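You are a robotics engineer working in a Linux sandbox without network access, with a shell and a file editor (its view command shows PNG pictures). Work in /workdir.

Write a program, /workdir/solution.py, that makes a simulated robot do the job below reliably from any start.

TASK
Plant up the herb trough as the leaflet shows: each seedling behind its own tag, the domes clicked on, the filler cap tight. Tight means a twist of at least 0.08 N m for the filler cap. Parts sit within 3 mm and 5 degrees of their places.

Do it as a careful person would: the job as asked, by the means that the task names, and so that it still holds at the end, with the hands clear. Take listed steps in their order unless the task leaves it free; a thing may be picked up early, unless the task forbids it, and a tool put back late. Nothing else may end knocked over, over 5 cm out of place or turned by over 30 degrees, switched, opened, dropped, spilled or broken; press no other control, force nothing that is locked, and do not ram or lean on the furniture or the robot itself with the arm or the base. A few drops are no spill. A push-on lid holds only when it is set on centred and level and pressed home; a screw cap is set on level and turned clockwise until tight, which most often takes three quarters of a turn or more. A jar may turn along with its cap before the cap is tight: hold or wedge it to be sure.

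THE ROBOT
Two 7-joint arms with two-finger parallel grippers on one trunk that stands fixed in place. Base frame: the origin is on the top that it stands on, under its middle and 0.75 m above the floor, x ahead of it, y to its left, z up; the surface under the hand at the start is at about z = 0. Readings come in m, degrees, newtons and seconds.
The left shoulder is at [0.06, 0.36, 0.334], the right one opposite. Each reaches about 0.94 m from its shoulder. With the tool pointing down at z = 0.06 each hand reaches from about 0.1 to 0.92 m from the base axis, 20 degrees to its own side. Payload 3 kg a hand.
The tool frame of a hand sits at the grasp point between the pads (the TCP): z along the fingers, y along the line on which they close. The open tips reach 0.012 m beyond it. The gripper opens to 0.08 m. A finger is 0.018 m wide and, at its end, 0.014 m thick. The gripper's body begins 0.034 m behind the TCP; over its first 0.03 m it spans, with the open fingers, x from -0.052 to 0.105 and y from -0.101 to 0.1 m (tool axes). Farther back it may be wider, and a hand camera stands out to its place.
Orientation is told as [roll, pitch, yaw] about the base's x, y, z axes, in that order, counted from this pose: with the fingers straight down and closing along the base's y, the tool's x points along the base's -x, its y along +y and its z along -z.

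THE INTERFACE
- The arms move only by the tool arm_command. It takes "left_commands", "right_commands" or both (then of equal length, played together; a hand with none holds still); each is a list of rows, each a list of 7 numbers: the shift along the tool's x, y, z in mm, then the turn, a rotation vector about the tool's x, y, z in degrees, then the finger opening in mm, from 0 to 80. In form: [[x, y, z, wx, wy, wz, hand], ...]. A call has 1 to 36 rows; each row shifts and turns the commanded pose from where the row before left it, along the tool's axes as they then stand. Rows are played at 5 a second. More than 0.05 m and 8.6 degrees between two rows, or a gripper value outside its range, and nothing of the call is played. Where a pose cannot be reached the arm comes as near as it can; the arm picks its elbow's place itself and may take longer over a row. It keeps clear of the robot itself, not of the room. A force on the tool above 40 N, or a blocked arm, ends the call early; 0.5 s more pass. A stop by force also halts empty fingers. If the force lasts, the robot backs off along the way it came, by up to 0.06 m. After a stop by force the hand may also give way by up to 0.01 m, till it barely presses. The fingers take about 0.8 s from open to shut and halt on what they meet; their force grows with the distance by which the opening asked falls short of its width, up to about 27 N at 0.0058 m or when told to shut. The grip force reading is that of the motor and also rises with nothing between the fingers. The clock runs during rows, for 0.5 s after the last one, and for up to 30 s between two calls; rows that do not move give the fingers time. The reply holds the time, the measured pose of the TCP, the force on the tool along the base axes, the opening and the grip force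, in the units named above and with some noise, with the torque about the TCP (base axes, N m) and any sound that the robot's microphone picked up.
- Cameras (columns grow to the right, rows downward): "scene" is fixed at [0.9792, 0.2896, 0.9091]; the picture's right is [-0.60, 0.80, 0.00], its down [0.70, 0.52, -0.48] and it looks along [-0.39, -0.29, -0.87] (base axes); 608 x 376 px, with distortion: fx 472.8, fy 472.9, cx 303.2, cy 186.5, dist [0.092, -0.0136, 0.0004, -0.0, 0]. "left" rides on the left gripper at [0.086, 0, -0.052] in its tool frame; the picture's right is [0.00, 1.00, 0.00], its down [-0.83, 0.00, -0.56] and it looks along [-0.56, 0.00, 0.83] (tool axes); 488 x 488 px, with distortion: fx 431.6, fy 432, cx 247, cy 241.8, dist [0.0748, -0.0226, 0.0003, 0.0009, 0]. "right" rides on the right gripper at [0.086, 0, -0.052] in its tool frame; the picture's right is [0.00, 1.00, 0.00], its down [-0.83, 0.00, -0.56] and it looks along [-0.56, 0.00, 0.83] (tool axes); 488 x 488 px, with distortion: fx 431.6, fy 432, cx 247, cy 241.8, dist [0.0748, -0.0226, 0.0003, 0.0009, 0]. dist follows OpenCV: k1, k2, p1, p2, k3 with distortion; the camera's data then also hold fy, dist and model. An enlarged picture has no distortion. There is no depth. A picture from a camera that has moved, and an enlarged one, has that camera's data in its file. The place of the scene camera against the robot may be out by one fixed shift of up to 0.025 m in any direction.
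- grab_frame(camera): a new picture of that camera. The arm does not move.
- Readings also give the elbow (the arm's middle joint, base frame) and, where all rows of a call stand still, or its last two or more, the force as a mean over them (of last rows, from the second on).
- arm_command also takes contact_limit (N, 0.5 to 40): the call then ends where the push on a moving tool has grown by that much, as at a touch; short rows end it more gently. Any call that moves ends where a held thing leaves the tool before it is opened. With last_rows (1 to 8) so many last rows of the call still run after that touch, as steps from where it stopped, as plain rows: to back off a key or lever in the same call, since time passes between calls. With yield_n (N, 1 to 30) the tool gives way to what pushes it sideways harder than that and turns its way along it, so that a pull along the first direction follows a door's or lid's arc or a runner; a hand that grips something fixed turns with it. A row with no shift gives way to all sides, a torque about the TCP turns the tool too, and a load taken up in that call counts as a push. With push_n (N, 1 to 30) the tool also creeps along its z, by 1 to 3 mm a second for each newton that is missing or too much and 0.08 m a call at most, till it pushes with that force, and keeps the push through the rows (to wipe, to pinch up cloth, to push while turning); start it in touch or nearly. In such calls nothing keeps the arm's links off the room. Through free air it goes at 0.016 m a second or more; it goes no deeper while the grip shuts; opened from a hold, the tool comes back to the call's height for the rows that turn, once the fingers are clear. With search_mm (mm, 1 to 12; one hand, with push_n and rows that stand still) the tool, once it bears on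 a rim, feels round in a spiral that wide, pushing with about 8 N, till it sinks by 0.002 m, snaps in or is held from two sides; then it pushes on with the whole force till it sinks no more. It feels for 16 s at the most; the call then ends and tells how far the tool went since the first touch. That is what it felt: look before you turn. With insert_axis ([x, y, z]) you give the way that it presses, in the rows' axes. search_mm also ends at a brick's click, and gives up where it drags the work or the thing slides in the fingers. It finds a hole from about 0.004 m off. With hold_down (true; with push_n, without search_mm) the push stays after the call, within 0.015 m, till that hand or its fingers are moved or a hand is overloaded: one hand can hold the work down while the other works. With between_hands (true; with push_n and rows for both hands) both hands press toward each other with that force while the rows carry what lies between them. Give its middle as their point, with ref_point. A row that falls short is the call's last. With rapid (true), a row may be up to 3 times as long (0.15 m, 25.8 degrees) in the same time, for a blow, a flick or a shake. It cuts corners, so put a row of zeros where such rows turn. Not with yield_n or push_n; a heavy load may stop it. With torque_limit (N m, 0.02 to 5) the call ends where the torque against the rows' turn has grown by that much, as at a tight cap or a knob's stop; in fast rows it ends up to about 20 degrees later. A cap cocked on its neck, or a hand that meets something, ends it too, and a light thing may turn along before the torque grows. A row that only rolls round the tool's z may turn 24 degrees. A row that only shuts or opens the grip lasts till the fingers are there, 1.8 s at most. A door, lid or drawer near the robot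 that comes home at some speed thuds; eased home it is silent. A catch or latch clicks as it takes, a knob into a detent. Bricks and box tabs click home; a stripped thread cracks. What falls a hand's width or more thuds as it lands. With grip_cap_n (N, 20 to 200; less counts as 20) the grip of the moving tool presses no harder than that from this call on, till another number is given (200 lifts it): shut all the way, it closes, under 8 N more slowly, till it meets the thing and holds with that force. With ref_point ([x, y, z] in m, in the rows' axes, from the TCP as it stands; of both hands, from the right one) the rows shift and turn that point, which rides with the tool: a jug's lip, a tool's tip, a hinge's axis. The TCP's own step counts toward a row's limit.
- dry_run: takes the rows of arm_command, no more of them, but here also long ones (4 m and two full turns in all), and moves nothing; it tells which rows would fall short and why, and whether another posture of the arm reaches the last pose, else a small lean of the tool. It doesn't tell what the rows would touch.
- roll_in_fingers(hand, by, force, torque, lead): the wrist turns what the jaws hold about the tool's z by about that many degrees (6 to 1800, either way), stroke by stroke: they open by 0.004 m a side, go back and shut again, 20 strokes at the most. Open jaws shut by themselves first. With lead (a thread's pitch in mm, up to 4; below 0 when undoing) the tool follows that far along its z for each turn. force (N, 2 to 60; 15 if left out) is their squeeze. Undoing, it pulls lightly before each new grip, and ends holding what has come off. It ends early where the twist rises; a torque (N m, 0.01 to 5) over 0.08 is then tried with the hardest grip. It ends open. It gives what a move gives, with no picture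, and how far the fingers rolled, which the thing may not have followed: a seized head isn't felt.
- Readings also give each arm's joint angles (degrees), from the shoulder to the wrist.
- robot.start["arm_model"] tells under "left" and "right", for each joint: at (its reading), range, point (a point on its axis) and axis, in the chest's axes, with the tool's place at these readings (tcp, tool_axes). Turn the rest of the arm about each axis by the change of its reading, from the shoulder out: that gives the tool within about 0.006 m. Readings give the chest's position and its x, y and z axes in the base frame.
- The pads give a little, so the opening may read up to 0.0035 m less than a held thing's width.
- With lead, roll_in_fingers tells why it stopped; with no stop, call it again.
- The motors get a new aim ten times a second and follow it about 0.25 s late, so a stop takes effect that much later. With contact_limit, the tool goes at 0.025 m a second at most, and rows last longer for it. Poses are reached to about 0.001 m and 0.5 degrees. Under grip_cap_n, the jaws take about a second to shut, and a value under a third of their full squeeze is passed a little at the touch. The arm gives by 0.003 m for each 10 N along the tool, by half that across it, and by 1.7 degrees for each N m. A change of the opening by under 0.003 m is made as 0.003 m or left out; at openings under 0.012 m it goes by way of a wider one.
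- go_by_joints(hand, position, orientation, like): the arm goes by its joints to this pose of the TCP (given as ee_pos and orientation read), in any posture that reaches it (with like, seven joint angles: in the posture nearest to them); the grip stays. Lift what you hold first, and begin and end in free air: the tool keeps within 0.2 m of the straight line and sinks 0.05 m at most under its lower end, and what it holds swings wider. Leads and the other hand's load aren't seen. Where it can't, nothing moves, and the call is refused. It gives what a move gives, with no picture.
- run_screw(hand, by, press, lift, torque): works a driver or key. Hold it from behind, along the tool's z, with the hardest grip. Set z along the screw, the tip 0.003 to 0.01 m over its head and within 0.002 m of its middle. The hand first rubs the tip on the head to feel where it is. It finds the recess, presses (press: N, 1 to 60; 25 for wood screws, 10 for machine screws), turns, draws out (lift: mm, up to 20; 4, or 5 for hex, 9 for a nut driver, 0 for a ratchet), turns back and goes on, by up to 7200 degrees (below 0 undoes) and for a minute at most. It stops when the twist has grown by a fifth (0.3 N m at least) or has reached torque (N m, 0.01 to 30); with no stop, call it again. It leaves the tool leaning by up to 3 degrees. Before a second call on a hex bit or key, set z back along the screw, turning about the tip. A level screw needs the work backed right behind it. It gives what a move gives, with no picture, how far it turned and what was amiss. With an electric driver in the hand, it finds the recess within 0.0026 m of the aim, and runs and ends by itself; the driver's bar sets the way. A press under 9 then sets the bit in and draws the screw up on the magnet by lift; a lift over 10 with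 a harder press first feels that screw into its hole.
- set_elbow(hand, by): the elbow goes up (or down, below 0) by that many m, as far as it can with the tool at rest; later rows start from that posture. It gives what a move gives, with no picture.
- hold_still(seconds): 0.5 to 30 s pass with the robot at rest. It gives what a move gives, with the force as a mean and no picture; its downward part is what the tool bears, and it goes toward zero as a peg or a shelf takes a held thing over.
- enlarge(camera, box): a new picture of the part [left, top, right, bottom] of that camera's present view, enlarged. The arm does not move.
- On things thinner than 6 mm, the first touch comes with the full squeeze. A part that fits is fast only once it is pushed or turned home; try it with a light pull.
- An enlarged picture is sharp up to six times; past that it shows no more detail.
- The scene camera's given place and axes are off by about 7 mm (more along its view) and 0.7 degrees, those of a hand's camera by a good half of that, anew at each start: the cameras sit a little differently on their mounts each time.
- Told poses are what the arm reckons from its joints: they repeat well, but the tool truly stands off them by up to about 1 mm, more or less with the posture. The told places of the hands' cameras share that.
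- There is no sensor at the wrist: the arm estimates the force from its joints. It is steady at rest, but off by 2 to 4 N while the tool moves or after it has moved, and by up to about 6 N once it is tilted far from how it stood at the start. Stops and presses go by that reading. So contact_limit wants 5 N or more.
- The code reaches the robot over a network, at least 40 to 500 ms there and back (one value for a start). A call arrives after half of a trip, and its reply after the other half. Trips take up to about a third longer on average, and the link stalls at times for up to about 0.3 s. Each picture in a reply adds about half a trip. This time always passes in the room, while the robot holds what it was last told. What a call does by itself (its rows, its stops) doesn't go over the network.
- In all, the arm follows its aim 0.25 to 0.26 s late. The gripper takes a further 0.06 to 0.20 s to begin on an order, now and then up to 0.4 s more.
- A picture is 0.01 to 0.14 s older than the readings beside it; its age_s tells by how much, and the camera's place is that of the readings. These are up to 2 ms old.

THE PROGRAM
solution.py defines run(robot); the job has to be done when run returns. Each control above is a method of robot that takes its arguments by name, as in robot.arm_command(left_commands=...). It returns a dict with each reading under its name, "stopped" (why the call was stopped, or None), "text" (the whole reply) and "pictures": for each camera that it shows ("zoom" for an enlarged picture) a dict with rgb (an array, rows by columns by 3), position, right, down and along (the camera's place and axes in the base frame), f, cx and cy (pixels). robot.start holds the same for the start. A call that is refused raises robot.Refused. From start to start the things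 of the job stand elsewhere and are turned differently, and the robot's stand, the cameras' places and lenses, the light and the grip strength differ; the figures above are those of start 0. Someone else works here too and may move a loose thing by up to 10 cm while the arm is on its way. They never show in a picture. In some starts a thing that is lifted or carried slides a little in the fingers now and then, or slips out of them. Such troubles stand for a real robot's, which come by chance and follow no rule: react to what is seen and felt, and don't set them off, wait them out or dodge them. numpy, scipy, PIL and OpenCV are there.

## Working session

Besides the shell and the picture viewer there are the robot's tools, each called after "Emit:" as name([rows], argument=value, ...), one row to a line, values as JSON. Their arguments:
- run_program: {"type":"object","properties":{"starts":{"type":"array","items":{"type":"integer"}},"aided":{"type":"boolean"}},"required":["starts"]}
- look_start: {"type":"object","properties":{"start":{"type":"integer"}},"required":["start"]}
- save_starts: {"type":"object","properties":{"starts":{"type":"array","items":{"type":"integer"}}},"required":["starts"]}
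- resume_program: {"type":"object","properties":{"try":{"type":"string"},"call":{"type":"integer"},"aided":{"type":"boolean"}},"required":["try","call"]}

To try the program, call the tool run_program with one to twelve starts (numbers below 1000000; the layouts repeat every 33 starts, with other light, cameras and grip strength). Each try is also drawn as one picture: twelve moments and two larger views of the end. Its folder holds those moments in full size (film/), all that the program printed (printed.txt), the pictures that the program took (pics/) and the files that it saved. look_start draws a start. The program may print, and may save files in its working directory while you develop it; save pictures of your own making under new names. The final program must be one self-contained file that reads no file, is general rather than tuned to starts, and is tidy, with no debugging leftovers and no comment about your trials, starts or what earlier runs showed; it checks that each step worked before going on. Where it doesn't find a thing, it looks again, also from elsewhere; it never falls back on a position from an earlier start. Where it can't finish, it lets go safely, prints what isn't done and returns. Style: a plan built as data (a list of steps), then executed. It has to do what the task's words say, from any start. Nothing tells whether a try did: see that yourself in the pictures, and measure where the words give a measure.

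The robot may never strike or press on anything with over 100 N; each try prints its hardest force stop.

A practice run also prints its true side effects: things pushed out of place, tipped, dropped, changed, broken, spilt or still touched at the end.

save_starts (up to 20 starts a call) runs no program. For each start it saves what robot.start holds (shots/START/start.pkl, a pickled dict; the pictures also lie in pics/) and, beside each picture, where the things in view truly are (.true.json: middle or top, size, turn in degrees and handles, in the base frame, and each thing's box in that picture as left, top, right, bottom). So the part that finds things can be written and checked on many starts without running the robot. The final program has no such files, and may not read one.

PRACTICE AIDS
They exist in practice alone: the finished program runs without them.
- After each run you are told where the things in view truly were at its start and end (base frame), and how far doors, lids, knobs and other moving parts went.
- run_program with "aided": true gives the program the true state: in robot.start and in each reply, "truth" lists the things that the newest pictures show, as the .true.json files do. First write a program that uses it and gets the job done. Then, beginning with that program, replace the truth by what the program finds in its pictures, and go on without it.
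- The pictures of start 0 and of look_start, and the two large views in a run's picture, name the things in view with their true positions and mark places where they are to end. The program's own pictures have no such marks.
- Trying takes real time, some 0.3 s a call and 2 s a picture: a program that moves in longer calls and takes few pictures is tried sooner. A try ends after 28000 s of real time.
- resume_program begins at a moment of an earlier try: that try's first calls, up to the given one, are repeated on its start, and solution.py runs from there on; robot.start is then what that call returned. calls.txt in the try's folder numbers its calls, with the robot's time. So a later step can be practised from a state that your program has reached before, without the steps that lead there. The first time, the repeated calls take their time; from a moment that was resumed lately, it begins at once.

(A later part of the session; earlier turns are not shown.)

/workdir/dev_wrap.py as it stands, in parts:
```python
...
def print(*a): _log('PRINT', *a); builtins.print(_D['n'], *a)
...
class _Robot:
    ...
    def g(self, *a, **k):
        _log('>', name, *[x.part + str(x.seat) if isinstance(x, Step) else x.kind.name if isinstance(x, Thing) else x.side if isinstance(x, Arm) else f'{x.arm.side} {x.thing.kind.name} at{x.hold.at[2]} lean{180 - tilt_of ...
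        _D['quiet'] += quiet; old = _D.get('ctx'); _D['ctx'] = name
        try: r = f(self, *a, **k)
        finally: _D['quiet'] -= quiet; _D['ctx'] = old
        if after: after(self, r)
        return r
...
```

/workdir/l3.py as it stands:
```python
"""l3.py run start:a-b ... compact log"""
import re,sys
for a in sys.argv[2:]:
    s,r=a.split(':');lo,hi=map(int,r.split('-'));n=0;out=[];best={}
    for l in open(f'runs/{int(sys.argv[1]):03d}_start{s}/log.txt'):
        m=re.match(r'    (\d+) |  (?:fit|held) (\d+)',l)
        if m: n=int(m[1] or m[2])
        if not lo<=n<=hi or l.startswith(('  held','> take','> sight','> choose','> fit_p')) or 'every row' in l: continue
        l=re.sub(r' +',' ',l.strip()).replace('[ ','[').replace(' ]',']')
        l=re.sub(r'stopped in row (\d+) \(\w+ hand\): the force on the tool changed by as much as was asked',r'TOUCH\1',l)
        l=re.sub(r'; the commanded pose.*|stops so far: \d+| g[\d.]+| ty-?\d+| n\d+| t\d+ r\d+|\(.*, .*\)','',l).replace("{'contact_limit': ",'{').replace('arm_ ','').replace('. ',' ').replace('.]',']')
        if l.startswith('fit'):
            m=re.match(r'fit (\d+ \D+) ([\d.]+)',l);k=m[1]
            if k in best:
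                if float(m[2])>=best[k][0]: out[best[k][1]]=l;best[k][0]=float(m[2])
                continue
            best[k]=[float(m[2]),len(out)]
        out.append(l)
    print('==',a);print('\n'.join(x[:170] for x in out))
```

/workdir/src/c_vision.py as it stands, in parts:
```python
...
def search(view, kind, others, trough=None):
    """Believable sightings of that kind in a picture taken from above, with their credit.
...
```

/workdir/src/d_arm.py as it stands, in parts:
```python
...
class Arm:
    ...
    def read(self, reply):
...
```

```bash
cd /workdir && cat > t_p.py <<'EOF'
import re,glob,sys
for f in sorted(sum((glob.glob(f'runs/{int(r):03d}_start*/log.txt') for r in sys.argv[1:]),[])):
    L=open(f).read().split('\n');out=[]
    for i,l in enumerate(L):
        if l.startswith('> pick') and 'seedling' in l:
            seq=[];on=False
            for m in L[i+1:]:
                if m.startswith(('> sight_load','PRINT')): break
                w=re.search(r' w([\d.]+) g([\d.]+)',m)
                if not w: continue
                if 'contact_limit\': 8' in m: seq=[];continue
                if 'contact_limit\': 30' in m: seq.append('^')
                seq.append(w[1]+('/'+w[2] if float(w[1])<32.2 else '')+('!' if 'stopped' in m else ''))
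            if '^' in seq: k=seq.index('^');out.append(f'{k}:'+' '.join(seq[max(0,k-2):]))
    if out: print(f[5:-8].replace('_start','/'),' | '.join(out))
EOF
python t_p.py 32 33
```

```text
032/0 9:31.4/0.6! 31.4/0.2 ^ 31.4/0.4 31.4/0.6 | 7:30.4/1.5 30.1/1.2 ^ 30.1/0.7 30.1/0.9 | 3:30.4/1.2 30.4/1.2 ^ 30.4/1.8 30.4/0.7
032/11 3:30.3/2.5 30.3/1.3 ^ 30.3/1.5 30.3/2.2 | 5:30.3/2.7 30.3/2.1 ^ 30.3/1.7 30.3/1.2 | 5:30.3/1.6 30.3/1.6 ^ 30.3/1.5 30.3/2.0
032/12 15:31.2/0.3 31.2/0.4 ^ 31.2/0.7 31.2/0.5 | 13:31.2/0.1 31.2/0.6 ^ 31.2/1.0 31.2/1.1 | 7:31.6/1.2 31.6/0.7 ^ 31.6/0.9 31.6/1.8
032/13 3:30.5/1.4 30.5/1.6 ^ 30.5/1.4 30.5/2.1 | 3:30.5/1.8 30.2/1.8 ^ 30.2/1.2 30.2/1.6 | 5:30.5/2.7 30.5/1.5 ^ 30.5/1.6 30.4/1.6
032/14 5:30.5/1.8 30.5/1.3 ^ 30.5/2.2 30.5/1.7 | 5:30.5/1.3 30.5/1.7 ^ 30.5/1.6 30.5/1.6 | 3:30.5/2.0 30.5/2.3 ^ 30.5/1.7 30.5/1.8
032/18 5:30.6/1.5 30.4/1.9 ^ 30.4/1.4 30.4/1.6 | 5:30.6/2.0 30.4/2.0 ^ 30.4/1.3 30.4/1.6 | 5:30.6/2.7 30.2/1.5 ^ 30.2/0.6 30.2/1.3
032/22 7:30.4/1.9 30.4/1.5 ^ 30.4/2.0 30.4/1.8 | 6:31.1/0.0! 31.5/1.3 ^ 31.1/0.9 31.1/1.4 | 3:30.4/1.7 30.4/1.8 ^ 30.4/2.1 30.4/1.3
032/28 5:30.7/1.4 30.6/1.7 ^ 30.6/1.0 30.6/1.8 | 7:30.8/2.5 30.2/1.6 ^ 30.2/1.7 30.2/1.4 | 12:25.1/13.1! 29.8/2.3 ^ 29.5/1.1 29.6/1.3
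032/3 6:30.8/1.4! 30.6/1.5 ^ 30.8/2.2 30.6/1.2 | 3:30.4/2.0 30.4/2.4 ^ 30.4/1.8 30.4/1.8 | 9:31.7/1.0! 31.7/0.9 ^ 31.7/1.3 31.7/1.2
032/4 7:30.1/1.1 30.4/2.3 ^ 30.4/2.0 30.4/1.6 | 6:30.6/1.2! 30.6/1.6 ^ 30.6/1.9 30.6/1.4 | 3:30.1/1.7 30.4/0.9 ^ 30.4/1.4 30.4/0.9
032/5 7:30.4/1.8 30.4/1.2 ^ 30.4/1.5 30.4/1.4 | 13:30.1/2.3 30.1/2.4 ^ 29.9/2.2 30.1/2.3 | 9:31.5/1.1 31.7/1.2 ^ 31.5/1.2 31.7/0.2
032/9 5:30.9/2.6 30.3/1.2 ^ 30.3/1.8 30.3/1.5 | 6:30.6/1.3! 30.6/1.1 ^ 30.6/1.3 30.6/1.0 | 3:30.3/1.5 30.3/1.2 ^ 30.3/1.7 30.3/1.8
033/10 8:30.2/2.6 29.8/1.4 ^ 29.8/1.3 29.8/1.0 | 5:30.4/1.6 30.4/1.9 ^ 30.4/1.4 30.4/1.1 | 5:30.4/1.9 30.4/1.3 ^ 30.4/1.6 30.4/1.7 | 5:30.2/1.0 30.2/1.2 ^ 30.2/1.4 30.2/1.3 | 19:31.8/2.8 31.8/2.5 ^ 31.2/0.3 31.0/0.1 | 5:30.4/2.7 30.4/2.5 ^ 30.4/1.8 30.4/2.0 | 7:30.4/2.0 30.0/1.8 ^ 30.0/1.3 30.0/1.5
033/16 9:31.2/0.1 31.2/0.1 ^ 31.2/0.1 31.2/0.0 | 13:31.2/0.7 31.2/0.5 ^ 31.2/0.4 31.2/0.7 | 5:30.4/2.2! 30.4/1.5 ^ 30.4/2.2 30.4/2.3
033/8 5:30.8/2.7 30.4/1.1 ^ 30.4/0.9 30.4/1.2 | 5:30.4/1.1 30.4/1.0 ^ 30.4/1.1 30.4/0.8 | 3:30.8/3.0 30.6/2.7 ^ 30.6/2.7 30.8/2.7 | 7:30.1/1.4 30.1/1.1 ^ 30.1/1.1 30.1/1.6 | 6:30.6/1.3! 30.6/1.3 ^ 30.6/1.1 30.6/0.9 | 7:30.4/2.3 30.4/2.6 ^ 30.4/2.2 30.4/2.4 | 4:30.8/0.5 30.8/2.0 ^ 31.1/2.4 31.1/2.3 | 5:30.6/2.3 30.4/1.5 ^ 30.1/1.2 30.4/1.9
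```

```bash
cd /workdir && sed -i 's/seq\[max(0,k-2):\]/seq[0 if k>8 else max(0,k-2):]/' t_p.py && python t_p.py 32 33 | tr '|' '\n' | grep " \(9\|1[0-9]\):" | cut -c1-200; python l3.py 33 10:296-301 | cut -c1-150; cat x_grip.py | head -30
```

```text
032/0 9:35.8 32.0/0.7 35.8 32.0/0.2 36.2 32.0/0.8 36.2 31.4/0.6! 31.4/0.2 ^ 31.4/0.4 31.4/0.6 
032/12 15:36.0 32.0/1.1 36.0 32.0/0.0 35.6 32.0/0.6 36.0 32.0/0.0 36.0 32.0/0.0 36.0 32.0/0.1 36.0 31.2/0.3 31.2/0.4 ^ 31.2/0.7 31.2/0.5 
 13:36.0 32.0/1.0 36.0 32.0/0.0 36.0 32.0/0.0 36.0 32.0/0.3 36.0 32.0/0.7 36.0 31.2/0.1 31.2/0.6 ^ 31.2/1.0 31.2/1.1 
 12:36.0 32.6 35.7 32.4 36.4 32.3 36.2 32.1/1.9 36.1 28.7/15.6 25.1/13.1! 29.8/2.3 ^ 29.5/1.1 29.6/1.3
 9:36.2 32.6 35.5 31.9/1.2 35.8 32.2 36.2 31.7/1.0! 31.7/0.9 ^ 31.7/1.3 31.7/1.2
 13:36.1 32.6 35.4 32.1/2.3 36.1 32.6 35.6 32.1/1.4 36.3 31.9/1.8 35.9 30.1/2.3 30.1/2.4 ^ 29.9/2.2 30.1/2.3 
 9:36.3 31.9/0.1 36.1 32.1/0.8 36.3 32.3 36.3 31.5/1.1 31.7/1.2 ^ 31.5/1.2 31.7/0.2
 19:36.0 32.8 35.6 32.4 36.4 32.2 36.2 32.0/2.5 36.0 32.8 35.6 32.4 36.4 32.2 36.2 32.0/3.5 36.0 31.8/2.8 31.8/2.5 ^ 31.2/0.3 31.0/0.1 
033/16 9:36.1 31.9/0.4 36.1 32.3 36.5 32.3 36.5 31.2/0.1 31.2/0.1 ^ 31.2/0.1 31.2/0.0 
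 13:36.1 31.9/0.0 36.1 31.9/0.0 36.1 31.9/0.1 36.1 31.9/0.0 36.1 31.9/0.1 36.1 31.2/0.7 31.2/0.5 ^ 31.2/0.4 31.2/0.7 
== 10:296-301
fit 296 basil seedling 0.71 0.76 [641 183.9 20.7] y110.3 l[-83 -30.8] d [-0.1 -1 -0.4] ERR [-0.9 1.5 0.5] tt90
297 r 9 {8} [639.3 190.1 49.2] [0 -15.4 110.6] F [1.4 1.1 1.3] w46.0
fit 298 basil seedling 0.71 0.78 [641.6 182.7 20.9] y110.9 l[-83.3 -31.6] d [0.1 -0.2 0.2] ERR [-0.6 0.1 0.5] tt90
299 r 6 {8} [635.9 195.2 26.7] [0 -15.9 110.6] F [1 1.4 2.5] w46.0
300 r 1 [635.8 195.2 26.8] [-0.6 -15.8 110.8] F [0.9 -0.3 1.4] w36.0
301 r 1 [636 195.2 27] [-0.6 -15.8 110.8] F [1.7 -0.1 2] w32.8
def run(robot):
    def fm(r): return f"{r['right_grip_width']*1000:.1f}/{r['right_grip_force']:.0f}"+('!'+r['stopped'].split()[3] if r['stopped'] else '')
    T=[robot.start['time']]
    def go(ops, d=(0,0,0), **k):
        r=robot.arm_command(right_commands=[[*d,0,0,0,o] for o in ops], **k);T.append(r['time']);return fm(r)
    def z(): return [round(t['centre'][2]*1000) for t in robot.grab_frame(camera='right')['truth'] if t['name']=='red kale seedling']
    for op in (32.6,32.3,32.0):
        go([36]);a=go([op]);b=go([op]*5,(0,0,-3));h=z()
        r=robot.arm_command(right_commands=[[x,0,0,0,0,0,op] for x in (8,-16,16,-16,8)]) if h[0]>40 else None
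        print(op,a,b,h,r and fm(r),z());go([op]*5,(0,0,3))
    go([40],grip_cap_n=20)
    for pre,op in VAR:
        out=[]
        for _ in range(5):
            go([pre])
            out.append(go([op])+'(%.1f) '%(T[-1]-T[-2])+fm(robot.hold_still(seconds=.5))+' '+go([op]*3))
        print(pre,op,' | '.join(out))
    go([50])
VAR=[(36,32),(36,31.6),(50,31),(36,31),(50,30),(36,30)]
```

```bash
cd /workdir && for r in 026 027 028 029; do for f in runs/${r}_*/printed.txt; do echo $f; cut -c1-260 $f | head -14; done; done; grep -n "SEEDLING" src_025/e_job.py src_025/d_arm.py | head -5; grep -n -A12 "def grip" src_025/d_arm.py
```

```text
runs/026_start13/printed.txt
50>31.5 31.5/0.8 30.2/1.6!2 31.5/0.6 30.0/1.9 31.4/0.6!3 31.6/0.5 30.0/2.2 31.4/0.3
34>31 29.5/1.9 29.5/2.2 30.8/0.6 31.1/0.6 29.5/1.4 30.8/1.6!3 31.2/1.1 29.4/2.0
50>30.5 29.4/2.0!2 29.3/2.2!2 30.7/0.9!3 29.3/1.6 30.2/0.1!3 30.7/1.1 28.8/2.1 28.8/2.2
33>30 30.2/0.8 28.8/2.2 30.1/1.3!3 28.8/2.7 30.1/1.0!3 28.8/2.4 30.1/1.1!3 24.4/13.2!3
ramp 30.1/1.2 28.3/1.8 28.3/1.7 28.3/1.7 28.3/2.3 28.3/1.8 28.3/2.0 28.4/2.4
fine 31.4/0.1 31.4/0.0 31.4/0.0 31.4/0.1 31.4/0.0 31.4/0.0 31.4/0.0 31.4/0.1
36>30 28.3/1.9 28.3/1.7 28.3/1.9 28.3/2.1 28.3/1.7 28.3/2.0 28.4/1.8 28.3/2.0
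50>29.5 30.0/1.6 29.4/0.5 29.7/1.6 27.9/1.6 27.9/2.2 27.9/2.0 27.9/2.1 27.9/2.0
runs/027_start13/printed.txt
50 33 33.3/0(1.0) 33.3/0 33.3/0 33.3/0 | 33.3/0(1.0) 33.3/0 33.3/0 33.3/0 | 33.3/0(1.1) 33.3/0 33.3/0 33.3/0 | 33.3/0(1.2) 33.3/0 33.3/0 33.3/0 | 33.3/0(1.0) 33.3/0 33.3/0 33.3/0
50 32.3 32.5/0(1.3) 32.5/1 32.5/1 32.5/1 | 32.6/0(5.6) 32.8/0 32.8/1 32.8/0 | 32.1/0(1.5) 32.6/1 32.6/2 32.6/2 | 32.8/0(5.6) 32.8/0 32.8/0 32.8/0 | 32.8/1(5.6) 32.8/0 32.8/0 32.8/0
36 32.3 32.8/0(1.3) 32.8/0 32.8/0 32.8/0 | 32.8/0(1.2) 32.8/0 32.8/0 32.8/0 | 32.8/0(1.2) 32.8/0 32.8/0 32.8/0 | 32.8/0(1.2) 32.8/0 32.8/0 32.8/0 | 32.8/0(1.3) 32.8/0 32.8/0 32.8/0
50 31.6 30.4/3(1.0) 30.1/2 30.1/2 30.1/1 | 31.5/1!1(1.2) 31.4/1 31.4/1 31.5/1 | 31.6/1(1.0) 31.8/2 31.8/1 31.8/1 | 30.1/2(1.2) 30.1/2 30.1/1 30.1/2 | 30.2/2(1.4) 30.1/2 30.1/2 30.1/2
36 31.6 31.5/1!1(1.1) 31.5/1 31.5/1 31.5/1 | 31.6/0(1.7) 31.8/9 31.9/1 31.6/0 | 26.5/14(0.8) 31.8/2 31.6/1 31.6/0 | 31.8/1(1.2) 31.8/1 31.6/0 31.6/0 | 32.1/0(1.7) 28.7/22 31.6/0 31.9/1
50 31 31.1/1(1.0) 31.1/1 31.4/1 31.2/2 | 29.7/2(1.0) 29.4/2 29.4/2 29.4/2 | 29.7/2(0.9) 29.4/2 29.4/2 29.4/2 | 30.0/3(1.0) 29.3/2 29.3/2 29.3/2 | 29.7/2(0.9) 29.4/2 29.4/2 29.4/2
36 31 29.7/4(0.9) 29.4/2 29.4/2 29.4/2 | 29.8/3(1.2) 29.4/2 29.4/1 29.4/2 | 29.5/2(1.2) 29.5/2 29.5/2 29.5/1 | 29.4/2(1.2) 29.4/2 29.4/2 29.4/2 | 29.5/2(1.2) 29.4/2 29.4/2 29.4/1
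50 30 27.0/3!1(1.3) 30.7/1 30.0/1 30.0/1 | 28.6/2(1.4) 28.4/2 28.4/2 28.4/2 | 28.6/2(1.2) 28.6/2 28.6/2 28.6/2 | 29.8/1!1(1.2) 29.8/1 29.8/1 29.8/1 | 30.1/1(1.2) 30.1/2 30.1/2 30.1/1
36 30 28.6/2(1.2) 28.6/2 28.6/2 28.6/2 | 28.6/2(1.2) 28.6/2 28.6/2 28.6/2 | 30.0/1!1(1.1) 29.8/1 29.8/1 29.8/1 | 30.1/1(1.0) 30.2/1 30.1/1 30.1/1 | 28.6/2(1.2) 28.4/2 28.4/2 28.4/2
runs/028_start13/printed.txt
32.6 32.5/0 32.6/1 [50] 32.6/1 [49]
32.3 32.8/1 32.8/1 [50] 32.8/1 [50]
32.0 33.2/0 33.2/0 [35] None [35]
36 32 30.5/3(1.0) 33.2/0 33.2/0 | 33.2/0(1.8) 33.2/0 33.2/0 | 32.1/2(1.4) 31.6/1 31.8/1 | 32.1/1(1.3) 32.1/1 32.1/1 | 32.2/1(1.2) 32.2/1 32.3/1
36 31.6 31.5/2(0.9) 31.6/2 31.5/1 | 31.4/0(1.2) 31.6/1 31.8/2 | 29.8/2(1.2) 32.8/0 32.8/0 | 31.6/1(1.7) 31.6/1 31.8/1 | 31.4/0(1.7) 31.5/1 31.6/1
50 31 32.3/0(1.4) 32.3/0 32.3/0 | 31.5/2(1.4) 31.5/2 31.5/2 | 32.5/0(1.3) 32.5/0 32.5/0 | 29.7/2(1.7) 29.7/3 29.7/2 | 31.5/0(2.1) 30.7/0 31.4/2
36 31 29.4/2(1.2) 29.4/3 29.4/2 | 29.4/2(1.2) 29.4/2 29.4/2 | 29.4/3(1.2) 29.4/2 29.4/3 | 29.4/2(1.4) 29.4/3 29.4/2 | 29.5/3(0.9) 29.4/2 29.4/3
50 30 30.4/2(1.4) 30.2/3 30.2/2 | 29.8/0(2.3) 30.5/2 30.5/2 | 31.5/0(1.6) 31.5/0 31.5/0 | 31.5/0(1.6) 31.5/0 31.5/0 | 31.6/0(1.4) 31.6/0 31.6/0
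36 30 30.2/2(1.0) 30.2/2 30.2/2 | 28.6/2(1.1) 28.6/2 28.6/2 | 30.2/2(1.0) 30.2/3 30.2/2 | 28.6/2(1.2) 28.6/2 28.6/2 | 30.2/3(1.0) 30.2/2 30.2/2
runs/029_start1/printed.txt
bas 32.5 32.8/0 32.8/0 30.6/1 32.4/1 32.4/0 32.4/0 (0, 0) (0, 0) || 30: 29.9/1!>29.9/2 30.6/1>30.2/1 29.2/14>30.2/0! 30.6/2>30.6/1 30.2/2>30.2/1! 30.6/2>30.6/2
chi 32.3 30.6/2 32.4/1 32.8/1 30.6/1 33.5/0 (-10, 0) || 30.5: 31.0/2>31.0/1 30.2/2>30.2/2! 30.6/2>30.6/1! 31.0/2>31.0/1 30.6/2>30.2/1! 31.0/2>30.6/1!
red 32.15 32.4/0 30.2/2 30.2/1 32.4/2 32.4/2 32.4/2 (0, 0) (0, 0) || 31: 26.3/0!>31.7/2 31.3/2>31.3/2 29.9/2!>30.2/2 31.7/2>31.7/1 31.7/0>31.3/2 31.0/1>31.3/3
runs/029_start15/printed.txt
bas 32.5 32.2/0 32.2/0 32.5/1 32.8/0 32.8/0 32.8/0 (0, 0) (0, 0) || 30: 30.4/2>30.2/1 29.4/8>29.9/0! 30.2/1>29.9/1! 30.2/1>30.2/1 28.9/2>28.6/2 29.9/1>29.9/1!
chi 32.3 32.2/2 32.8/1 32.8/0 32.8/0 32.8/0 (-9, 0) || 30.5: 30.2/2!>30.2/2 30.7/2>30.7/2 25.0/2!>30.7/2 30.9/1>30.9/1 28.9/3>31.7/0 30.9/2>30.9/1
red 32.15 32.2/1 32.5/1 30.7/3 30.4/2 33.3/0 (-11, 0) || 31: 30.2/2!>30.2/2 31.5/1>31.5/1 30.2/2!>30.2/2 28.6/4!>30.7/0 31.2/1>31.2/1 29.4/2>29.4/1
runs/029_start18/printed.txt
bas 32.5 32.3/0 32.5/0 32.6/1 33.0/1 32.0/0 (-10, 2) || 30: 30.1/2>29.8/2! 30.4/2>30.2/1 29.9/3>29.6/2! 30.2/2>30.1/1! 28.3/4!>30.4/0 29.0/3>28.5/2
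chi 32.3 32.5/1 30.6/1 32.5/0 31.0/3 33.4/0 (-11, 0) || 30.5: 31.0/1>30.9/1 30.2/2!>30.2/2 30.7/2>30.6/2! 29.8/2!>30.7/1 29.6/2>29.1/2 30.6/1>30.6/1!
red 32.15 30.6/2 30.6/2 30.6/2 30.6/2 30.4/2 30.4/2 (-1, 0) (-1, 0) || 31: 30.2/2!>30.2/2 25.4/13!>30.7/0 31.0/1>31.0/1 31.5/1>31.5/1 32.2/0>32.2/0 31.5/1>31.5/0
runs/029_start19/printed.txt
bas 32.5 32.3/0 32.5/1 32.8/0 30.5/1 33.6/0 (-10, 0) || 30: 30.4/2>30.2/2 30.8/2>25.1/12! 28.9/18>30.0/1 29.2/7>30.4/2 30.4/1>30.4/1 30.0/0>30.2/0
chi 32.3 32.6/0 30.5/2 30.7/2 32.8/1 32.8/1 32.8/1 (0, 0) (0, 0) || 30.5: 31.2/1>25.4/11! 30.2/8>30.8/1 28.3/20>30.7/1 27.1/16>30.6/0 31.0/1>30.8/0 30.8/2>30.8/2
red 32.15 30.5/2 30.8/2 30.4/1 30.4/1 30.4/1 30.4/1 (0, 0) (0, 0) || 31: 29.8/4>30.6/0 31.0/1>31.0/0 31.2/0>31.1/0 31.3/1>31.3/1 29.8/2>29.6/1 31.0/1>31.0/0
runs/029_start9/printed.txt
bas 32.5 32.6/1 33.0/0 33.0/0 33.0/0 33.0/0 (-10, 0) || 30: 29.6/2!>29.9/1 28.9/3>28.6/2 29.9/2!>29.9/2 28.9/3>28.6/1 28.9/2>28.6/2 30.3/2>29.9/1
chi 32.3 32.3/1 30.6/1 32.0/0 32.6/1 32.6/1 32.6/1 (0, 0) (0, 0) || 30.5: 29.6/2!>29.6/2 30.3/2!>30.3/2 30.9/3>30.6/2 29.6/2!>29.9/2 29.9/2!>29.9/1 30.3/2!>30.3/3
red 32.15 30.3/1 32.0/1 33.3/0 30.6/3 33.3/0 (-10, 0) || 31: 30.9/0>31.6/2 30.6/0>31.3/2 31.6/1>31.6/1 30.9/0>31.6/2 31.6/0>31.6/0 29.2/2>32.3/0
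src_025/e_job.py:160:        shape = PINCHED if thing.shape is SEEDLING else thing.shape
163:    def grip(self, opening):
164-        self.opening = float(opening)
165-        self.play([self.pose] * 3)
166-        if self.stopped:
167-            self.play([self.pose] * 3)
```

```bash
cd /workdir && wc -l src/*.py && cat build.sh && cat ed.py
```

```text
  134 src/a_head.py
  166 src/b_shapes.py
  538 src/c_vision.py
  193 src/d_arm.py
  655 src/e_job.py
 1686 total
#!/bin/sh
# ./build.sh [dev]
cd /workdir
cat src/a_head.py src/b_shapes.py src/c_vision.py src/d_arm.py src/e_job.py > solution.py
[ "$1" = dev ] && cat dev_wrap.py $2 >> solution.py
python -m py_compile solution.py && wc -l solution.py
A,B,C,D,E=('/workdir/src/'+n for n in ('a_head.py','b_shapes.py','c_vision.py','d_arm.py','e_job.py'))
def sub(path, old, new, count=1):
    s=open(path).read()
    assert old in s, (path, old[:60])
    open(path,'w').write(s.replace(old,new,count))
def cut(path, a, b, new):
    s=open(path).read(); i=s.index(a); j=s.index(b,i) if b else len(s)
    open(path,'w').write(s[:i]+new+s[j:])
```

```bash
cd /workdir && cat src/a_head.py src/b_shapes.py
```

```text
"""Plants up the herb trough: deck, filler cap, pots, seedlings, tags, domes.

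Lengths are in mm, angles in degrees, poses are 4 x 4 matrices in the base frame.
Things are found by colour and located by fitting their edges in the hand cameras' pictures.
"""
import itertools
from contextlib import suppress
from dataclasses import dataclass, field
from functools import cached_property

import cv2
import numpy as np
from scipy.ndimage import gaussian_filter1d
from scipy.spatial import ConvexHull
from scipy.spatial.transform import Rotation


class Trouble(Exception):
    """A step did not go as it should."""


class Stuck(Trouble):
    """A part did not go into its seat, and is still held."""


class Strayed(Stuck):
    """The trough is not where it was."""


class OutOfReach(Trouble):
    """No hand can take a thing in the way that was asked."""


# ---------------------------------------------------------------- geometry

inv = np.linalg.inv
norm = np.linalg.norm
DOWN = np.diag([-1.0, 1.0, -1.0, 1.0])


def shift(x=0.0, y=0.0, z=0.0):
    pose = np.eye(4)
    pose[:3, 3] = x, y, z
    return pose


def turn(x=0.0, y=0.0, z=0.0):
    pose = np.eye(4)
    pose[:3, :3] = cv2.Rodrigues(np.radians([float(x), float(y), float(z)]))[0]
    return pose


def turn_of(pose):
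    return Rotation.from_matrix(pose[:3, :3]).as_rotvec(degrees=True)


def carry(pose, points):
    return np.asarray(points, float) @ pose[:3, :3].T + pose[:3, 3]


def nudged(pose, step):
    """The pose shifted by step[:3] and turned about its own origin by step[3:]."""
    result = turn(*step[3:]) @ pose
    result[:3, 3] = pose[:3, 3] + step[:3]
    return result


def at_height(pose, z):
    return shift(z=z - pose[2, 3]) @ pose


def wrapped(angle):
    return (angle + 180.0) % 360.0 - 180.0


def heading(vector):
    return float(np.degrees(np.arctan2(vector[1], vector[0])))


def tilt_of(pose):
    return float(np.degrees(np.arccos(np.clip(pose[2, 2], -1, 1))))


def swing_between(a, b):
    """The angle between the z axes of two poses."""
    return tilt_of(inv(a) @ b)


def lean_and_yaw(pose):
    """Splits an orientation into a yaw and the lean (a rotation vector) that follows it."""
    axis = np.array([-pose[1, 2], pose[0, 2] + 1e-12, 0.0])
    lean = axis / norm(axis) * tilt_of(pose)
    return lean, heading((turn(*-lean) @ pose)[:, 0])


def yaw_of(pose):
    return lean_and_yaw(pose)[1]


def upright(pose):
    return shift(*pose[:3, 3]) @ turn(z=yaw_of(pose))


def apart(a, b):
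    """Distance between two poses as seen from above."""
    return float(norm(a[:2, 3] - b[:2, 3]))


def ring(radius, z, x=0.0, y=0.0, count=36):
    angles = np.linspace(0, 2 * np.pi, count, endpoint=False)
    return np.c_[x + radius * np.cos(angles), y + radius * np.sin(angles), np.full(count, z)]


def lathe(*profile, x=0.0, y=0.0):
    return np.vstack([ring(radius, z, x, y, 48) for radius, z in profile])


def box(xs, ys, zs):
    return np.array(list(itertools.product(xs, ys, zs)), float)


def frame(x, y, half_x, half_y, z):
    return np.array([[x - half_x, y - half_y, z], [x + half_x, y - half_y, z],
                     [x + half_x, y + half_y, z], [x - half_x, y + half_y, z]], float)


def both_ways(*angles):
    return tuple(sorted({way * angle for angle in angles for way in (1, -1)}))


def span(low, high, step):
    return np.linspace(low, high, int(np.ceil((high - low) / step)) + 1)



# ---------------------------------------------------------------- shapes

def tint(usual, other=None):
    """Weights of log red, green and blue whose sum drops by about 1 across a thing's outline.

    The other weights serve where the thing stands before a quite different background.
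    """
    return np.array([usual, other or usual], float)


WHITE = tint((0.6, 0.3, 0.6))
DARK = tint((-0.6, -0.4, -0.2))
PEAT = tint((-1.0, -0.3, 0.0), (3.0, -1.0, -1.7))
TEAL = tint((-1.2, 0.4, 0.8))
BLUE = tint((-1.0, -0.3, 1.3))
GLASS = tint((-6.0, 1.5, 0.7))
MINT = tint((-2.5, 4.0, -1.5), (-1.0, 2.0, 0.0))
GREEN = tint((-1.5, 2.0, -0.5))
YELLOW = tint((0.0, 2.0, -1.6))
PURPLE = tint((0.0, -2.0, 1.7))


class Solid:
    """A convex piece of a thing; with a tint, its silhouette is looked for in pictures."""

    def __init__(self, points, tint=None):
        hull = ConvexHull(points)
        self.points, self.tint = points[hull.vertices], tint
        self.faces = np.unique(hull.equations.round(4), axis=0)
        self.triangles = points[hull.simplices]

    def entry(self, eye, points, margin):
        """Where each sight line enters, in mm beyond its point; infinite where it misses."""
        lines = points - eye
        rate = lines @ self.faces[:, :3].T + 1e-9
        share = (margin - self.faces[:, :3] @ eye - self.faces[:, 3]) / rate
        enter = np.where(rate < 0, share, 0).max(axis=1)
        leave = np.where(rate > 0, share, np.inf).min(axis=1)
        return np.where(enter < leave, (enter - 1) * norm(lines, axis=1), np.inf)

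    def skin(self, spacing):
        """Points spread over the surface."""
        found = []
        for a, b, c in self.triangles:
            shares = span(0, 1, spacing / max(norm(b - a), norm(c - a)))
            u, v = (grid.ravel() for grid in np.meshgrid(shares, shares))
            found.append((a + np.outer(u, b - a) + np.outer(v, c - a))[u + v < 1.001])
        found = np.vstack(found)
        return found[np.unique((found / spacing).round(), axis=0, return_index=True)[1]]


@dataclass
class Loop:
    """A closed edge, with the tint inside it."""
    points: np.ndarray
    tint: np.ndarray
    wall: float = 0.0  # depth of the wall that drops from it: outside it, or (below 0) inside
    owner: Solid = None


@dataclass(eq=False)
class Shape:
    """The form and look of one kind of thing, about its own origin with z up."""
    solids: list  # the first one bears its paint
    marks: list = field(default_factory=list)  # edges other than silhouettes
    fallen: np.ndarray = field(default_factory=lambda: turn(x=90))  # how it lies on its side

    def __post_init__(self):
        self.corners = np.vstack([solid.points for solid in self.solids])
        self.middle = (self.corners.min(axis=0) + self.corners.max(axis=0)) / 2
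        self.radius = norm(self.corners - self.middle, axis=1).max()

    def lowest(self, pose):
        return carry(pose, self.corners)[:, 2].min()

    def laid(self, pose, ground):
        """The pose moved up or down until the shape touches that level."""
        return shift(z=ground - self.lowest(pose)) @ pose

    @cached_property
    def skin(self):
        return np.vstack([solid.skin(max(3.0, self.radius / 25)) for solid in self.solids])


HOLES = {"basil": -90.0, "chive": -20.0, "red kale": 50.0}
HOLE_Y, SOCKET_Y, NECK_X = 8.0, -38.0, 108.0
DECK_LEVEL = 60.0

TROUGH = Shape([Solid(np.vstack([box((-136, 136), (-52, 52), (0, 62)),
                                 box((-138, 138), (-52, 52), (2, 60)),
                                 box((-136, 136), (-54, 54), (2, 60))]), TEAL)])
LEAFLET = Shape([Solid(np.vstack([frame(0, 0, 210, 96, 0), frame(0, 0, 210, 2, 265)]), WHITE)])
DECK = Shape(
    [Solid(box((-132, 132), (-48, 48), (-4, 0))), Solid(box((12.5, 17.5), (-12, 28), (0, 18))),
     Solid(lathe((11, 0), (11, 10.2), x=NECK_X, y=HOLE_Y)),
     *(Solid(box((x - 7.5, x + 7.5), (-43, -33), (0, 8))) for x in HOLES.values())],
    [Loop(frame(0, 0, 132, 48, 0), WHITE, 4), Loop(ring(7.85, 10.2, NECK_X, HOLE_Y), -WHITE, -4),
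     *(Loop(ring(21.6, 0, x, HOLE_Y), -WHITE, -4) for x in HOLES.values()),
     *(Loop(frame(x, SOCKET_Y, 4.5, 2, 8), -WHITE, -4) for x in HOLES.values())])
CAP = Shape([Solid(lathe((14.6, 0), (14.6, 16)), BLUE)])
POT = Shape([Solid(lathe((28.3, 38.5), (28.3, 42.2)), DARK),
             Solid(lathe((24.6, 42.2), (23.6, 53)), DARK),
             Solid(lathe((16.4, 0), (20.1, 38.5)), DARK)],
            [Loop(ring(19.5, 53), 3 * DARK, -2)], turn(x=73))
SEEDLING = Shape([Solid(lathe((6, 37), (13, 50), (12, 63))),
                  Solid(lathe((13.5, 0), (16.5, 6), (16.5, 37)), PEAT)])
DOME = Shape([Solid(lathe((6.9, 69.4), (6.9, 82.6)), MINT),
              Solid(lathe((25.8, 8), (27.6, 49), (25, 59), (18.2, 65.5), (6.9, 69.4)), GLASS),
              Solid(lathe((27.6, 0), (28.1, 1), (28.1, 8)), GLASS)])
PINCHED = Shape([Solid(solid.points * (1, 0.93, 1), solid.tint) for solid in SEEDLING.solids])
KNOB = Shape(DOME.solids[:1])  # all of a dome that shows clearly before the trough
RACK = Shape([Solid(box((-10, 10), (-8, 8), (-1, 18)))])


def tag_shape(colour, *more):
    faces = (-1.4, 1.4)
    plate = np.vstack([box((-20, 20), faces, (19.3, 37)), box((-19, 19), faces, (18.3, 38))])
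    return Shape([Solid(plate, colour), Solid(box((-4, 4), faces, (0, 18.3)), colour), *more])


# A paint is a range of log(red / green), log(blue / green) and lightness against the picture's.
PAINTS = {
    "white": ((-0.14, -0.2, 0.12), (0.13, 0.12, 3)), "paper": ((-0.14, -0.19, -0.4), (0.1, 0.1, 3)),
    "teal": ((-2, -0.2, -3), (-0.12, 0.25, 3)), "blue": ((-2, 0.12, -3), (-0.08, 2, 3)),
    "black": ((-0.12, -0.2, -3), (0.1, 0.1, -0.3)), "mint": ((-0.4, -0.36, 0.15), (0.0, 0.03, 3)),
    "green": ((-2, -3, -3), (-0.3, -0.45, 3)), "olive": ((-0.33, -3, -3), (-0.03, -0.5, 3)),
    "purple": ((0.15, 0.12, -3), (2, 2, 3)), "yellow": ((-0.08, -3, -0.6), (0.36, -0.7, 3)),
    "lime": ((-2, -3, -3), (-0.12, -0.35, 3)), "wood": ((0.03, -1.2, -0.5), (0.7, -0.1, 0.6)),
    "peat": ((0.04, -0.3, -3), (0.35, 0.04, -0.35)),
}


@dataclass(eq=False)
class Kind:
    """What a sort of thing looks like."""
    name: str
    shape: Shape
    paint: str
    level: float  # height on the thing at which its paint shows
    patch: float = 0.0  # radius of that patch of paint; none for the large oblong things
    standing: Shape = None  # its shape where it stands in a rack

    def mark(self, pose):
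        """Where its paint shows."""
        return carry(pose, [0, 0, self.level])


KINDS = {kind.name: kind for kind in [
    Kind("trough", TROUGH, "teal", 62), Kind("deck", DECK, "white", 0),
    Kind("leaflet", LEAFLET, "paper", 0), Kind("filler cap", CAP, "blue", 12, 15),
    Kind("pot", POT, "black", 42, 28), Kind("dome", DOME, "mint", 77, 7),
    *(Kind(f"{herb} seedling", SEEDLING, paint, 52, 12)
      for herb, paint in zip(HOLES, ("green", "olive", "purple"))),
    *(Kind(f"{herb} tag", tag_shape(colour), paint, 32, 12, tag_shape(colour, *RACK.solids))
      for herb, paint, colour in zip(HOLES, ("lime", "yellow", "purple"), (GREEN, YELLOW, PURPLE))),
]}
PLUG = Kind("plug", SEEDLING, "peat", 18, 18)  # shows better than the leaves of a fallen seedling


@dataclass(eq=False)
class Thing:
    kind: Kind
    shape: Shape
    pose: np.ndarray = None  # None while it is not known where the thing is
    state: str = "loose"  # or "held", "seated" or "fixed"
```

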